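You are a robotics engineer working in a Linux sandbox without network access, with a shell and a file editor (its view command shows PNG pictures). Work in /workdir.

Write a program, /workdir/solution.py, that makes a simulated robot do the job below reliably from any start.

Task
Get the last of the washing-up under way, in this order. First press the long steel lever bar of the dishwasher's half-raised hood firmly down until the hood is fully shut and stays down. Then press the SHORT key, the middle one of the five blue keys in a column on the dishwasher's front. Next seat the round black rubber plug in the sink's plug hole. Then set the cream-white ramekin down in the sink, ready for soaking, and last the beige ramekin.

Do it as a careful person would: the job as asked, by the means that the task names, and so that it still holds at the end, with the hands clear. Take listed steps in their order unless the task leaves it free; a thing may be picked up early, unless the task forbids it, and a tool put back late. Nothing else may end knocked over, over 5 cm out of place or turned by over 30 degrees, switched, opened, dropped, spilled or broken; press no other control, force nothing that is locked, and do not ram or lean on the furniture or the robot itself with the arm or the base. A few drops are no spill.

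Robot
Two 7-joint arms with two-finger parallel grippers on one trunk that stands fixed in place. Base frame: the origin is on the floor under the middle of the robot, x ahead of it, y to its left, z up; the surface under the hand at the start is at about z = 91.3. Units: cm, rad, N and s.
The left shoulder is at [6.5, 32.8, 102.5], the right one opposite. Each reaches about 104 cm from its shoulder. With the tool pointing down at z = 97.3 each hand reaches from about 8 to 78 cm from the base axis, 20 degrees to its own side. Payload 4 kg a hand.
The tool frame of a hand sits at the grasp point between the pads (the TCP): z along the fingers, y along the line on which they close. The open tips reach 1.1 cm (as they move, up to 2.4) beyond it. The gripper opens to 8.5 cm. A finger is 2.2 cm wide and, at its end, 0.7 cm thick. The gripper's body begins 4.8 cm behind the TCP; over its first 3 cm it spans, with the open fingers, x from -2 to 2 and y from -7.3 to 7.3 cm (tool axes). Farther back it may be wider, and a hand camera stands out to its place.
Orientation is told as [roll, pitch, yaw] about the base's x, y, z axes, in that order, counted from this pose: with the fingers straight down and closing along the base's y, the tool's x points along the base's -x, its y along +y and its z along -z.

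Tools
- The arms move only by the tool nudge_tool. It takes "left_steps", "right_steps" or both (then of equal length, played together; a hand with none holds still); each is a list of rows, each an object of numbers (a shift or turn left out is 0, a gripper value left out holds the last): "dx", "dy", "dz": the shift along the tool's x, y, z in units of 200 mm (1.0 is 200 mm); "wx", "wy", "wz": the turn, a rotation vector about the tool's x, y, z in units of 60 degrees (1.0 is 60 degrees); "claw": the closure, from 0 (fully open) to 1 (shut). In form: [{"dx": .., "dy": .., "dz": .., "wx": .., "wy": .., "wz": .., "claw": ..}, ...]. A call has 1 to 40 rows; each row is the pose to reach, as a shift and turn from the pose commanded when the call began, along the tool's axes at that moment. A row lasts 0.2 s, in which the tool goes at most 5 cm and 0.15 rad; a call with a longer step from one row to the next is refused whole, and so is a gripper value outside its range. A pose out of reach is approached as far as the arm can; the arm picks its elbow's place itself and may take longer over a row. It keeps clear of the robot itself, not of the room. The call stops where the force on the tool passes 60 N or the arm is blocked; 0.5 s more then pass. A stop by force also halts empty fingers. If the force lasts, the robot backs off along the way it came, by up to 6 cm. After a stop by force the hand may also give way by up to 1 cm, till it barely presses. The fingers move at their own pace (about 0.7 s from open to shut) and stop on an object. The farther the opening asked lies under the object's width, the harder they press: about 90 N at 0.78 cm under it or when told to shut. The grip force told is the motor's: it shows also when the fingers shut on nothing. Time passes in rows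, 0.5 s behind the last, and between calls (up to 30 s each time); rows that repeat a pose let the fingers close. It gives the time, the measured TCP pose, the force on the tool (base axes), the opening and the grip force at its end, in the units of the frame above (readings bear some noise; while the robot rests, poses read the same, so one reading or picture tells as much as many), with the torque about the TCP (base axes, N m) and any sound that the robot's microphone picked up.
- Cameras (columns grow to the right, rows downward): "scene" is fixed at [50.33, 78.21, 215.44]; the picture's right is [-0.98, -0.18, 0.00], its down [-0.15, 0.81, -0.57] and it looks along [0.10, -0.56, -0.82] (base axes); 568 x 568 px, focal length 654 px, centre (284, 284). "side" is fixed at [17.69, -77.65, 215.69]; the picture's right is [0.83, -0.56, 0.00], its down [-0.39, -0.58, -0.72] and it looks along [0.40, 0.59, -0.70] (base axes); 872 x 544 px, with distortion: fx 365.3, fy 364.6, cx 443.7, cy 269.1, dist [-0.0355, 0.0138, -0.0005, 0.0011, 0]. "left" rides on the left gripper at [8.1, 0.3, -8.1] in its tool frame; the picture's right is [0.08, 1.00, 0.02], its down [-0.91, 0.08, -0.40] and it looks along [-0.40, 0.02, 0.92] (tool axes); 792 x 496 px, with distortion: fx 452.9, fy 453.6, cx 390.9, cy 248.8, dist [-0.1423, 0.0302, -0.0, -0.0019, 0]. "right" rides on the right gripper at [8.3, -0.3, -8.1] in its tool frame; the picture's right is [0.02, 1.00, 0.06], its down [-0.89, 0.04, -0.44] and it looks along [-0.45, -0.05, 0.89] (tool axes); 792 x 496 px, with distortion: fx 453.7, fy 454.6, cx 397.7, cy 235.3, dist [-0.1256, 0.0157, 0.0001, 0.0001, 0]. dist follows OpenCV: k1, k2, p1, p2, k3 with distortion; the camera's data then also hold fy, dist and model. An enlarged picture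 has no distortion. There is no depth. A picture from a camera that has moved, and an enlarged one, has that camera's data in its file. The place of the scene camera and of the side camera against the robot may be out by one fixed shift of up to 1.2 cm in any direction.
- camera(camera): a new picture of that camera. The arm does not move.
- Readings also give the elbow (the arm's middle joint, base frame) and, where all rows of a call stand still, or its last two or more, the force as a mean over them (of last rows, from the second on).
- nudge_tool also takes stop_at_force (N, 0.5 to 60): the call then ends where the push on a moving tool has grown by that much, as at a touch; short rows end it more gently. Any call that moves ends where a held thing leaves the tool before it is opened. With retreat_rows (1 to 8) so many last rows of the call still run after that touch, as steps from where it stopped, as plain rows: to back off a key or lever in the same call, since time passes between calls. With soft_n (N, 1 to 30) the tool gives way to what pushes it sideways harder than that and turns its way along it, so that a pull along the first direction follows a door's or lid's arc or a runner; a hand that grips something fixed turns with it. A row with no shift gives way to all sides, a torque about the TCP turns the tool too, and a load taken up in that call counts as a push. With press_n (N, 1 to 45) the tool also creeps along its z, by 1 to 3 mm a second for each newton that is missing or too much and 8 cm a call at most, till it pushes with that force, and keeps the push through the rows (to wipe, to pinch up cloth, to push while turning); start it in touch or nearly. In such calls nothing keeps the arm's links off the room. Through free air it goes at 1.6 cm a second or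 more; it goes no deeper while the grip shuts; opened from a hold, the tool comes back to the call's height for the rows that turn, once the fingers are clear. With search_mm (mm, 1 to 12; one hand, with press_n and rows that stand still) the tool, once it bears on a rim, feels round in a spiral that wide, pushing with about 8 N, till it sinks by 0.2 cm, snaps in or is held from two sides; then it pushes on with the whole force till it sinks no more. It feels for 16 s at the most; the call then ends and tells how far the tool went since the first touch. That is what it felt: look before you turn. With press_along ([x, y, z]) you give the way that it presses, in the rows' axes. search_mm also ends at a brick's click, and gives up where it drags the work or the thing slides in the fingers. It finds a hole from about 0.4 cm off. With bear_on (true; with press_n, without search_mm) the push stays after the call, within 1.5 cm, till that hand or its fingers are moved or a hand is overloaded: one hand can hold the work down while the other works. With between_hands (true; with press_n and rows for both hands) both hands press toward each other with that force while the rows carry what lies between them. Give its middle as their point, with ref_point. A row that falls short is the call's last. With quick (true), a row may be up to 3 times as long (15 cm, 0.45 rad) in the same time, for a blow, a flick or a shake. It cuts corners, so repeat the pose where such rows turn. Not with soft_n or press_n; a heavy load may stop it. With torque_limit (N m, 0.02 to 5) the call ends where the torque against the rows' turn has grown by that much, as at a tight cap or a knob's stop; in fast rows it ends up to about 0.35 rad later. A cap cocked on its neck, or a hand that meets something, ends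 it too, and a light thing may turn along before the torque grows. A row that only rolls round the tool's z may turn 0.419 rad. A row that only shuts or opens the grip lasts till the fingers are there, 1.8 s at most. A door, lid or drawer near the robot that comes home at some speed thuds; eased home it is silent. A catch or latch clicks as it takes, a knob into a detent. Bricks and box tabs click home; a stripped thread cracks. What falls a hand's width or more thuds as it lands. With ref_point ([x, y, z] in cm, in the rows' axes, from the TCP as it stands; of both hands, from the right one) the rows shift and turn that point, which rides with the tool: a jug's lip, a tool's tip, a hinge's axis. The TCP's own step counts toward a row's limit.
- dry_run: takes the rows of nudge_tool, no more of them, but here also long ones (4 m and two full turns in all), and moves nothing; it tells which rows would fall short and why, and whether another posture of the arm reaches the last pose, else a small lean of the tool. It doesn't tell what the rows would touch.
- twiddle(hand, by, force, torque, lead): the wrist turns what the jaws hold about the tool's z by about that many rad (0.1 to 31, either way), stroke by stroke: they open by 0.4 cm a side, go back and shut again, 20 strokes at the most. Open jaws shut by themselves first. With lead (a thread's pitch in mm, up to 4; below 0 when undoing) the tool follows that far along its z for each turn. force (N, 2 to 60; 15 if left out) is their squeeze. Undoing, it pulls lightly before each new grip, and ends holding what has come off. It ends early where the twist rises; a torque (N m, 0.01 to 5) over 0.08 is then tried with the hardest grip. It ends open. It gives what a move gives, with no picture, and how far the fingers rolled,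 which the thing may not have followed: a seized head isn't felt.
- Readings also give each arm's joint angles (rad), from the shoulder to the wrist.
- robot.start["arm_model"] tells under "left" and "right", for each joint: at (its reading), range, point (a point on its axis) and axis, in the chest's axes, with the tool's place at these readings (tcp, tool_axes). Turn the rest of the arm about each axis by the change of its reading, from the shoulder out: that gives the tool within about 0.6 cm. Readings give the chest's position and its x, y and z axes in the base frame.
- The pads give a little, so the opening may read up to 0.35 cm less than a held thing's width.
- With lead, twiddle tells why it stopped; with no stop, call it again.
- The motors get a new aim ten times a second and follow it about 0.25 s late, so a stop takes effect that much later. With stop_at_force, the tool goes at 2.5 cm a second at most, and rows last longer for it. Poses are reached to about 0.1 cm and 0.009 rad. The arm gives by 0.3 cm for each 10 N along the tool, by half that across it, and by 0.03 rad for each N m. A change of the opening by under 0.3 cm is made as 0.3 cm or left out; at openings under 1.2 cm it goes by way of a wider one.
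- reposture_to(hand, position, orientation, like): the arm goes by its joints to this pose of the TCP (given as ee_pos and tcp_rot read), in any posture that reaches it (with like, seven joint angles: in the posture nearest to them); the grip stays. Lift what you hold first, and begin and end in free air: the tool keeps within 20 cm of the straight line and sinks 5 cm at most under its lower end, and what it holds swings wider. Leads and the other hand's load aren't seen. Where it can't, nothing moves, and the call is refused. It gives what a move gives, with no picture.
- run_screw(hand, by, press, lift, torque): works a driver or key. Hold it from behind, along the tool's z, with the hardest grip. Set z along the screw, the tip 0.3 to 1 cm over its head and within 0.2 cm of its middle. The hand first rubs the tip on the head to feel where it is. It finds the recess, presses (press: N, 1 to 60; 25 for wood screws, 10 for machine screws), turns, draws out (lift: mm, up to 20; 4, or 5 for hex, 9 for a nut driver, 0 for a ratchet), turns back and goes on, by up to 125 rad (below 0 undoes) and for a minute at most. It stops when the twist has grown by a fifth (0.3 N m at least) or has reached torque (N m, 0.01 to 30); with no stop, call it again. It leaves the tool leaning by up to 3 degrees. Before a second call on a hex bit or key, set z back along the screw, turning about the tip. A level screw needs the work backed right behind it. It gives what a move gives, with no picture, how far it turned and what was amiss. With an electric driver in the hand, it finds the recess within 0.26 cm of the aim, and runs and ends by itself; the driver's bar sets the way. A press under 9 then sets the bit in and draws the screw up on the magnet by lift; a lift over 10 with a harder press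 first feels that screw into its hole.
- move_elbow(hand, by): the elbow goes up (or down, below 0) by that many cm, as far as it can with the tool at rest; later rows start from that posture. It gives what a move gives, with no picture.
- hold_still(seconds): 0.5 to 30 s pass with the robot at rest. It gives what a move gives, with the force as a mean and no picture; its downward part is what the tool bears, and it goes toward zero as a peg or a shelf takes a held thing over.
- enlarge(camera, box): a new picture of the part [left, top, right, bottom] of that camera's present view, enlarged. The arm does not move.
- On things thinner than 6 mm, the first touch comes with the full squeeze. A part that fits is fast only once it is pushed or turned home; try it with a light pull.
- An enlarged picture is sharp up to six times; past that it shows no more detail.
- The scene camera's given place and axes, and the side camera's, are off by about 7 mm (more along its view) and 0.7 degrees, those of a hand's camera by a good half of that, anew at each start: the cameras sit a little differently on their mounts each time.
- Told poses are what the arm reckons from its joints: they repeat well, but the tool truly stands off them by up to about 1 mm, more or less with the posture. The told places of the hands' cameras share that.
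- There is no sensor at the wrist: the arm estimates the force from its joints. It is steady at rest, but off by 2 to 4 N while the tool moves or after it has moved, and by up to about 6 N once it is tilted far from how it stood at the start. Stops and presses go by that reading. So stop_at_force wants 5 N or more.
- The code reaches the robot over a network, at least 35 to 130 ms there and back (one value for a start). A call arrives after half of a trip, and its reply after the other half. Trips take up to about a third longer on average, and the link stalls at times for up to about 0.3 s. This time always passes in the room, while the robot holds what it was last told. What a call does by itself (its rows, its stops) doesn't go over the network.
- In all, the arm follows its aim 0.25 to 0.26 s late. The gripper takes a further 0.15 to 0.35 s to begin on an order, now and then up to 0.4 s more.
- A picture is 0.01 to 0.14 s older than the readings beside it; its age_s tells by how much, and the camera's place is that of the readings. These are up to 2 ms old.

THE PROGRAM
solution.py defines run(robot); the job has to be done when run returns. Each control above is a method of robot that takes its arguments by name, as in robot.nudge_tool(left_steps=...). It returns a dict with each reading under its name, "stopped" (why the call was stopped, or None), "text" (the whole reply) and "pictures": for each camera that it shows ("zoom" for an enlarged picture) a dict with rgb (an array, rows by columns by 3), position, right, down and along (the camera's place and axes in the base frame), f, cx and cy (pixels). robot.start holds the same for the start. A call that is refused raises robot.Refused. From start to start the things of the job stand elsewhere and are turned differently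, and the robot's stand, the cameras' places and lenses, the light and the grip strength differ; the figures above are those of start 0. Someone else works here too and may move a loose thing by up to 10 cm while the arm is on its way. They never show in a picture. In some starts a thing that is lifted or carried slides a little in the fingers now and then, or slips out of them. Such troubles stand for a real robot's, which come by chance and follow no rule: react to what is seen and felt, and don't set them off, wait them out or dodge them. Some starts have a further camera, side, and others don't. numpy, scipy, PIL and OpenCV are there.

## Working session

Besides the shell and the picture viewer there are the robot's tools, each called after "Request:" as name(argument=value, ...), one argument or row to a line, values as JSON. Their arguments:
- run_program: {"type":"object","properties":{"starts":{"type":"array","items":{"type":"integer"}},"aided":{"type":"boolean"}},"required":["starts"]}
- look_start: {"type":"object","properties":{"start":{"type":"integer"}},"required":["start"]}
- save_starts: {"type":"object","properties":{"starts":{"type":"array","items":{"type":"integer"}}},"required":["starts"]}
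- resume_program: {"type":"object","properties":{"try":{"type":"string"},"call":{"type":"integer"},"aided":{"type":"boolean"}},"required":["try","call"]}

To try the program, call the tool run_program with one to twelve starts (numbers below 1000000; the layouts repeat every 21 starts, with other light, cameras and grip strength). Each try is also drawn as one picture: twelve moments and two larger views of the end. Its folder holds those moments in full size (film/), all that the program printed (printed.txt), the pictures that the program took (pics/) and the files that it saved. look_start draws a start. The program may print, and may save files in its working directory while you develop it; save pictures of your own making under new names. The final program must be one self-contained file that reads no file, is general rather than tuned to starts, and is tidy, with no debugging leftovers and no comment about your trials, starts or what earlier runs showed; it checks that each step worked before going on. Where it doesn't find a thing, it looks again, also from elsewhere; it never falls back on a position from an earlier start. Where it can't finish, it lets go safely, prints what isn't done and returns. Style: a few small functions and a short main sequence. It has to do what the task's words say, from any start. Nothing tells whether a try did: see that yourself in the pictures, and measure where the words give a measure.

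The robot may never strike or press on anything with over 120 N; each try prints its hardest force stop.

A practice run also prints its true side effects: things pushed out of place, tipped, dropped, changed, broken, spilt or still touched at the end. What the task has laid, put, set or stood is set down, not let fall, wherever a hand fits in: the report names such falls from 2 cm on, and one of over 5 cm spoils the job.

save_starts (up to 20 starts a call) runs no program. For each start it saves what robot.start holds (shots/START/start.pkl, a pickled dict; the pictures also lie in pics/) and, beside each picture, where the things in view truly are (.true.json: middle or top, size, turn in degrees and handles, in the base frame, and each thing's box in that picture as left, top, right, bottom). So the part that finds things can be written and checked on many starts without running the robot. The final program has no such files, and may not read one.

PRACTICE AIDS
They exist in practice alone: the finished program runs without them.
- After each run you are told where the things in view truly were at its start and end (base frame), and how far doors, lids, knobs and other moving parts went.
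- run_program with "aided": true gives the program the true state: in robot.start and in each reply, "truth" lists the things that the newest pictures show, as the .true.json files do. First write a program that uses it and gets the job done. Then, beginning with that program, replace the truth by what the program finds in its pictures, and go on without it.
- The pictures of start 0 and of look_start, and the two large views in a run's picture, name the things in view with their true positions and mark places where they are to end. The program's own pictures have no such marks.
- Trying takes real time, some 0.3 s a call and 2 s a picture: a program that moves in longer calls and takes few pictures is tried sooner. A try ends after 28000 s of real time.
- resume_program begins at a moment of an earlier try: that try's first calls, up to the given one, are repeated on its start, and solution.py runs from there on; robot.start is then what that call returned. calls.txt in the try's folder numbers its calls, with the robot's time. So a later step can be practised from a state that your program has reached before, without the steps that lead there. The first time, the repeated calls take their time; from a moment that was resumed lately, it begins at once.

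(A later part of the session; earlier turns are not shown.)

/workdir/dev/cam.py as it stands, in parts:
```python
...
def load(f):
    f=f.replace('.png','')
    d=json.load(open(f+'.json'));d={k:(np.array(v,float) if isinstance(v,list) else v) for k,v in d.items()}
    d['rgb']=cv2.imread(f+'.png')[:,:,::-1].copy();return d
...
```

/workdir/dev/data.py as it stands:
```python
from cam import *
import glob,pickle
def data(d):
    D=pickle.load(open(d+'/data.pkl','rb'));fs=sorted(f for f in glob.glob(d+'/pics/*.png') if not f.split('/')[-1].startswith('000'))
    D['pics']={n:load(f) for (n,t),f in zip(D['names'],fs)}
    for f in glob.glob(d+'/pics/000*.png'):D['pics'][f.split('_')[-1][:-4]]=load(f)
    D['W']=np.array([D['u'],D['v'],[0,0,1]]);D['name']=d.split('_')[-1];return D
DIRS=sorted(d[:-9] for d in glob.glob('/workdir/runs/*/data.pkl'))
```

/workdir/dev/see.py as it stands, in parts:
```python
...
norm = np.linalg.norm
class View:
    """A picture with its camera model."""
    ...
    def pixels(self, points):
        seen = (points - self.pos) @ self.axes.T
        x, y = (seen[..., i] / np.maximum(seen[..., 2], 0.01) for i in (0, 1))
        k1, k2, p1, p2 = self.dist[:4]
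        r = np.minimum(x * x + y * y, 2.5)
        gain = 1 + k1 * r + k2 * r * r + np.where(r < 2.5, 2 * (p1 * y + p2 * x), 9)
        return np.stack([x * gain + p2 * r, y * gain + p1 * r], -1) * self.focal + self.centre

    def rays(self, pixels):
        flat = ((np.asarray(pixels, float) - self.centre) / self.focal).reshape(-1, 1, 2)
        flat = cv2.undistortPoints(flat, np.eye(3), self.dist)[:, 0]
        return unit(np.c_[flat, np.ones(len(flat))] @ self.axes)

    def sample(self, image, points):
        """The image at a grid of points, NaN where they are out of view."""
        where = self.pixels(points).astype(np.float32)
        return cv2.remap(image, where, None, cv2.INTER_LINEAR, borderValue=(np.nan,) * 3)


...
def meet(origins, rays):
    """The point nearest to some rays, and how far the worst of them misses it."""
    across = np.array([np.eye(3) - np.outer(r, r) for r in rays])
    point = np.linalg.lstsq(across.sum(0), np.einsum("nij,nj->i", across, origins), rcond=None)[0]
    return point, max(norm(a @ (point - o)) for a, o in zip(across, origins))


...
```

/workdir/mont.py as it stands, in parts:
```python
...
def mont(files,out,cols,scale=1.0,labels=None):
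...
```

```bash
cd /workdir/dev && cat >> see.py <<'E'


def level_grid(centre, reach, step):
    ticks = np.arange(-round(reach / step), round(reach / step) + 1) * step
    x, y = np.meshgrid(ticks, ticks)
    return centre + np.stack([x, y, 0 * x], -1)


def polar(reach, step):
    grid = level_grid(0, reach, step)
    return norm(grid, axis=-1), np.arctan2(grid[..., 1], grid[..., 0])


def strainer(view, near, reach, step=0.25):
    """The pixel of the plug hole's star of six dark slots, or None."""
    grid = level_grid(near, reach, step)
    grey = np.nan_to_num(view.sample(view.grey, grid)) + 12
    size = int(2 / step) | 1
    around = cv2.medianBlur(np.minimum(grey, 255).astype(np.uint8), 3 * size)
    dark = np.clip(1 - grey / around, 0, 0.5)
    radius, angle = polar(2.4, step)
    ring = (radius > 0.8) & (radius < 2.3)
    star = np.hypot(*(cv2.filter2D(dark, -1, ring * wave(6 * angle) / ring.sum()) for wave in (np.cos, np.sin)))
    best=grid.reshape(-1, 3)[star.argmax()]
    return view.pixels(best),star.max(),star[norm(grid-best,axis=-1)>4].max(),star[norm(grid-best,axis=-1)>.7].max()


def remount(view, error):
    import copy
    view=copy.copy(view)
    view.pos = view.pos + error[:3] @ view.axes
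    view.axes = Rot.from_rotvec(error[3:]).as_matrix() @ view.axes
    return view


def calibrate(sightings):
    def misses(x):
        views = [remount(view,x[3:] * spread) for view, _ in sightings]
        gaps = [np.cross(view.rays(pixel)[0], x[:3] - view.pos) for view, (_, pixel) in zip(views, sightings)]
        return np.r_[np.ravel(gaps) / 0.06, x[3:]]
    spread = np.array([0.35, 0.35, 0.5, 0.006, 0.006, 0.006])
    first = meet([v.pos for v, _ in sightings], [v.rays(p)[0] for v, p in sightings])[0]
    fit = optimize.least_squares(misses, np.r_[first, np.zeros(6)], loss="soft_l1", f_scale=2)
    return fit.x[:3], fit.x[3:] * spread,first,abs(fit.fun[:-6]).max()*.06
E
cat > t4.py <<'E'
from data import *
from see import *
import time
for d in DIRS:
    D=data(d);o=D['o'];S={};out=[]
    for n in('right','r1','s1','s2','c0','n0','n1','n2','n3','s3','p1'):
        V=View(D['pics'][n]);t=time.time();px,a,b,c=strainer(V,o+[3,2,1],35)
        out.append('%s %.2f/%.2f/%.2f'%(n,a,b,c))
        if a>.12:
            r=V.rays(px)[0];px=strainer(V,V.pos+r*(o[2]-V.pos[2])/r[2],6,.07)[0];S[n]=(V,px)
    print(D['name'],*out)
    for ks in (S,('r1','s2','c0','n0','n1'),('right','r1')):
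        p,m,f,e=calibrate([S[k] for k in ks if k in S]);print('   ',D['W']@(p-o),D['W']@(f-o),m[:3],np.degrees(m[3:]),round(e,2))
        if ks is S:pickle.dump(m,open(d+'/mount.pk','wb'))
E
python3 t4.py
```

```text
start21 right 0.11/0.04/0.04 r1 0.12/0.04/0.05 s1 0.12/0.04/0.05 s2 0.12/0.04/0.05 c0 0.12/0.03/0.05 n0 0.12/0.05/0.05 n1 0.13/0.04/0.05 n2 0.13/0.04/0.05 n3 0.13/0.04/0.05 s3 0.03/0.02/0.03 p1 0.04/0.03/0.03
    [ 0.33 -0.1  -0.09] [ 0.51 -0.05 -0.68] [ 0.01  0.18 -0.03] [-0.06  0.18  0.13] 0.04
    [ 0.44 -0.2  -0.65] [ 0.57 -0.09 -0.63] [ 0.02  0.08 -0.01] [0.09 0.02 0.06] 0.0Traceback (most recent call last):
  File "/workdir/dev/t4.py", line 13, in <module>
    p,m,f,e=calibrate([S[k] for k in ks if k in S]);print('   ',D['W']@(p-o),D['W']@(f-o),m[:3],np.degrees(m[3:]),round(e,2))
            ~~~~~~~~~^^^^^^^^^^^^^^^^^^^^^^^^^^^^^^
  File "/workdir/dev/see.py", line 126, in calibrate
    first = meet([v.pos for v, _ in sightings], [v.rays(p)[0] for v, p in sightings])[0]
            ~~~~^^^^^^^^^^^^^^^^^^^^^^^^^^^^^^^^^^^^^^^^^^^^^^^^^^^^^^^^^^^^^^^^^^^^^
  File "/workdir/dev/see.py", line 48, in meet
    point = np.linalg.lstsq(across.sum(0), np.einsum("nij,nj->i", across, origins), rcond=None)[0]
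                                           ~~~~~~~~~^^^^^^^^^^^^^^^^^^^^^^^^^^^^^^
    return c_einsum(*operands, **kwargs)
ValueError: einstein sum subscripts string contains too many subscripts for operand 0
```

```bash
cd /workdir/dev && sed -i 's/a>.12/a>.07/' t4.py && python3 t4.py
```

```text
start21 right 0.11/0.04/0.04 r1 0.12/0.04/0.05 s1 0.12/0.04/0.05 s2 0.12/0.04/0.05 c0 0.12/0.03/0.05 n0 0.12/0.05/0.05 n1 0.13/0.04/0.05 n2 0.13/0.04/0.05 n3 0.13/0.04/0.05 s3 0.03/0.02/0.03 p1 0.04/0.03/0.03
    [-0.05  0.02  0.03] [-0.    0.37 -0.26] [-0.29  0.35  0.44] [-0.07  0.25 -0.01] 0.04
    [-0.04  0.03 -0.06] [-0.05  0.38 -0.22] [-0.3   0.23  0.46] [0.03 0.24 0.01] 0.03
    [-0.04  0.69 -0.3 ] [-0.39  0.73 -0.37] [-0.08  0.12  0.11] [0.18 0.13 0.09] 0.01
start22 right 0.11/0.04/0.05 r1 0.13/0.04/0.05 s1 0.11/0.04/0.06 s2 0.11/0.04/0.05 c0 0.11/0.03/0.05 n0 0.13/0.04/0.05 n1 0.14/0.04/0.05 n2 0.13/0.04/0.05 n3 0.12/0.04/0.05 s3 0.01/0.01/0.01 p1 0.03/0.03/0.03
    [ 0.02 -0.01 -1.07] [ 0.1   0.12 -1.53] [-0.18 -0.21 -0.76] [ 0.45  0.3  -0.15] 0.13
    [-0.01 -0.1  -0.78] [ 0.17  0.08 -1.34] [-0.3   0.05 -0.66] [ 0.24  0.15 -0.02] 0.1
    [-0.01  0.61 -2.34] [-0.03  0.61 -2.34] [-0.    0.    0.01] [0.01 0.   0.  ] 0.0
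start29 right 0.09/0.03/0.05 r1 0.12/0.04/0.05 s1 0.11/0.04/0.05 s2 0.11/0.04/0.05 c0 0.12/0.03/0.05 n0 0.13/0.05/0.05 n1 0.12/0.04/0.05 n2 0.13/0.04/0.05 n3 0.13/0.04/0.06 s3 0.02/0.02/0.02 p1 0.03/0.03/0.03
    [ 0.01 -0.11  0.07] [ 0.16  0.06 -0.67] [-0.1   0.23 -0.21] [-0.03 -0.07  0.05] 0.07
    [ 0.04 -0.06 -0.2 ] [ 0.18  0.1  -0.77] [-0.13  0.19 -0.15] [-0.03 -0.11  0.14] 0.05
    [-0.16 -0.27  0.37] [-0.31 -0.28  0.35] [-0.03  0.06  0.05] [0.07 0.03 0.04] 0.0
start31 right 0.11/0.04/0.04 r1 0.12/0.04/0.05 s1 0.11/0.04/0.06 s2 0.12/0.03/0.05 c0 0.12/0.03/0.05 n0 0.13/0.04/0.05 n1 0.13/0.04/0.05 n2 0.12/0.04/0.05 n3 0.13/0.04/0.06 s3 0.02/0.02/0.02 p1 0.03/0.03/0.03
    [ 0.18  0.22 -0.74] [-0.06 -0.48  1.45] [ 0.26 -0.56  0.09] [-0.09 -0.17  0.18] 0.26
    [ 0.28  0.16 -0.78] [-0.1  -0.71  2.05] [ 0.21 -0.11  0.61] [-0.58 -0.31  0.33] 0.1
    [ 1.61  1.23 -2.49] [ 1.82  1.21 -2.46] [ 0.05 -0.06 -0.06] [-0.1  -0.06 -0.06] 0.01
start34 right 0.11/0.03/0.05 r1 0.12/0.04/0.05 s1 0.11/0.04/0.05 s2 0.12/0.04/0.05 c0 0.13/0.03/0.05 n0 0.13/0.05/0.05 n1 0.13/0.04/0.06 n2 0.13/0.04/0.05 n3 0.13/0.04/0.06 s3 0.01/0.01/0.01 p1 0.03/0.03/0.03
    [-0.01 -0.08 -0.28] [ 0.18  0.17 -1.47] [-0.28  0.24 -0.05] [ 0.13 -0.15 -0.08] 0.04
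    [ 0.01 -0.05 -0.48] [ 0.17  0.27 -1.62] [-0.13  0.09  0.  ] [ 0.23 -0.04  0.04] 0.02
    [-0.44 -0.34  0.48] [-0.7  -0.37  0.51] [-0.07  0.08  0.1 ] [0.09 0.06 0.06] 0.0
start36 right 0.12/0.04/0.05 r1 0.13/0.04/0.05 s1 0.12/0.04/0.05 s2 0.11/0.04/0.04 c0 0.12/0.03/0.05 n0 0.13/0.04/0.05 n1 0.13/0.04/0.05 n2 0.12/0.04/0.05 n3 0.12/0.04/0.06 s3 0.02/0.01/0.02 p1 0.04/0.04/0.04
    [ 0.12  0.13 -0.7 ] [ 0.12  0.09 -0.92] [ 0.37  0.07 -0.1 ] [-0.09 -0.04  0.04] 0.06
    [ 0.1   0.09 -0.61] [ 0.16  0.1  -1.08] [ 0.23  0.19 -0.12] [-0.18 -0.18  0.09] 0.03
    [ 0.08 -0.45 -0.32] [ 0.23 -0.47 -0.3 ] [ 0.03 -0.05 -0.04] [-0.08 -0.04 -0.05] 0.0
```

```bash
cd /workdir/dev && cat ../runs/006_start31/pics/$(ls ../runs/006_start31/pics | grep right.json | sed -n 3p) | tr -d ' \n'; echo; cat > t5.py <<'E'
from data import *
from see import *
for d in DIRS:
    D=data(d);o=D['o'];S={}
    for n in('right','r1','s1','s2','c0','n0','n1','n2','n3'):
        V=View(D['pics'][n]);S[n]=(V,strainer(V,o,4,.03)[0])
    for nf in (0,1):
        def res(x):
            out=[]
            for V,px in S.values():
                V=remount(V,x[:6]*[1,1,1,.01745,.01745,.01745]);V.focal=V.focal*(1+x[6]*.01*nf)
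                out.append(V.pixels(o+x[7:])-px)
            return np.r_[np.ravel(out),x[:7]*.3,x[7:]*3]
        f=optimize.least_squares(res,np.zeros(10));print(D['name'],f.x,f.fun[:18].round(1))
E
python3 t5.py
```

```text
{"position":[26.33,-28.61,121.56],"right":[0.4994,0.8655,-0.0389],"down":[0.791,-0.4371,0.428],"along":[0.3534,-0.2445,-0.903],"f":387.4,"cx":405.2,"cy":262.9,"fy":387.9,"dist":[-0.1232,0.0513,-0.0019,-0.0007,0],"model":"radial","age_s":0.106}
start21 [-0.28  0.37  0.51 -0.11  0.26 -0.04 -0.   -0.03  0.04 -0.02] [ 0.1 -0.   0.2  0.1 -0.1  0.1 -0.   0.1 -0.1 -0.1 -0.1  0.   0.   0.1  0.  -0.5  0.   0.2]
start21 [-0.3   0.35  0.35 -0.09  0.24 -0.03  0.27 -0.03  0.04 -0.02] [ 0.1 -0.   0.2  0.1 -0.1  0.   0.   0.1 -0.1 -0.1 -0.1  0.  -0.   0.2  0.  -0.5  0.   0.2]
start22 [-0.19  0.05 -1.22  0.4   0.37 -0.3  -0.   -0.21 -0.07 -0.16] [ 0.5 -0.1  0.8 -0.3 -0.   1.1 -0.6 -0.5 -0.4  0.2  0.2  0.1  0.  -0.2 -1.  -0.7  0.5  0.4]
start22 [-0.18  0.05 -1.13  0.4   0.38 -0.31 -0.15 -0.21 -0.07 -0.16] [ 0.5 -0.1  0.8 -0.2 -0.   1.1 -0.6 -0.5 -0.4  0.2  0.2  0.1  0.1 -0.3 -1.  -0.7  0.5  0.4]
start29 [-0.12  0.22 -0.2  -0.02 -0.09  0.08 -0.   -0.05 -0.08 -0.  ] [ 0.3 -0.4 -0.1  0.2  0.1  0.3  0.3 -0.2 -0.3  0.1 -0.3  0.1 -0.1 -0.1  0.1  0.   0.  -0. ]
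start29 [-0.11  0.23  0.04 -0.03 -0.08  0.07 -0.38 -0.04 -0.08  0.  ] [ 0.4 -0.3 -0.1  0.3  0.   0.3  0.2 -0.2 -0.2 -0.  -0.3  0.1 -0.1 -0.2  0.1  0.   0.   0. ]
start31 [ 0.11 -0.39 -0.19 -0.13 -0.29  0.2   0.    0.08  0.02 -0.06] [ 0.1  0.   0.4 -1.8 -0.9  1.4  0.1  0.1  0.2  0.3 -0.1  0.2 -0.1 -0.1  0.4 -0.2 -0.2  0.1]
start31 [ 0.11 -0.38 -0.13 -0.13 -0.28  0.19 -0.1   0.08  0.02 -0.06] [ 0.1  0.1  0.4 -1.8 -0.9  1.4  0.1  0.1  0.2  0.3 -0.1  0.2 -0.  -0.1  0.4 -0.2 -0.2  0.1]
start34 [-0.37  0.33 -0.16  0.1  -0.22 -0.16 -0.   -0.13 -0.05 -0.02] [ 0.1  0.2  0.   0.1 -0.3  0.3 -0.1  0.1  0.1 -0.4 -0.2 -0.   0.3 -0.3  0.1 -0.  -0.1  0.1]
start34 [-0.38  0.33 -0.58  0.09 -0.23 -0.14  0.71 -0.14 -0.04 -0.03] [ 0.1  0.1  0.  -0.  -0.2  0.2 -0.   0.1  0.  -0.2 -0.3 -0.   0.2 -0.2  0.2  0.  -0.1  0. ]
start36 [ 0.25  0.28 -0.42 -0.17 -0.14  0.05  0.   -0.04  0.01 -0.04] [ 0.1 -0.1  0.3 -0.4 -0.6  0.3  0.1 -0.   0.1  0.2 -0.1 -0.1 -0.2  0.2  0.5 -0.1 -0.2  0. ]
start36 [ 0.27  0.3  -0.15 -0.19 -0.12  0.02 -0.44 -0.03  0.   -0.03] [ 0.1 -0.1  0.3 -0.3 -0.7  0.4  0.1 -0.   0.1  0.1 -0.1 -0.  -0.2  0.1  0.5 -0.1 -0.2  0. ]
```

```bash
cd /workdir/dev && sed -i "s/print(D\['name'\],f.x,f.fun\[:18\].round(1))/nf or pickle.dump(f.x[:6]*[1,1,1,.01745,.01745,.01745],open(d+'\/mount.pk','wb'))/" t5.py && python3 t5.py && cat > t6.py <<'E'
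from data import *
from see import *
def things(D):
    t=D['truth'];t=t['things'] if isinstance(t,dict) else t
    r=[np.array(x['centre'])+[0,0,1.5] for x in t if x['name']=='ramekin'];p=[np.array(x['centre'])-[0,0,1.15] for x in t if x['name']=='sink plug']
    return dict(white=r[0],beige=r[1],plug=p[0])
if __name__=='__main__':
  ims=[];lab=[]
  for d in DIRS:
    D=data(d);m=pickle.load(open(d+'/mount.pk','rb'));T=things(D)
    for k,ns in (('white',('right','s1','n0','m0')),('beige',('s1','s2','m1')),('plug',('s3','n4','p1','p2'))):
        for n in ns:
            V=remount(View(D['pics'][n]),m);im=np.nan_to_num(V.sample(V.rgb,level_grid(T[k],5.5,.07))).astype(np.uint8)[:,:,::-1].copy()
            for a in range(12):cv2.circle(im,(round(79+49.3*np.cos(a*.5236)),round(79+49.3*np.sin(a*.5236))),1,(0,0,255),-1)
            ims.append(im);lab.append(n)
  mont(ims,'../v/a.png',11,1,lab)
E
python3 t6.py
```

```text
(no output)
```

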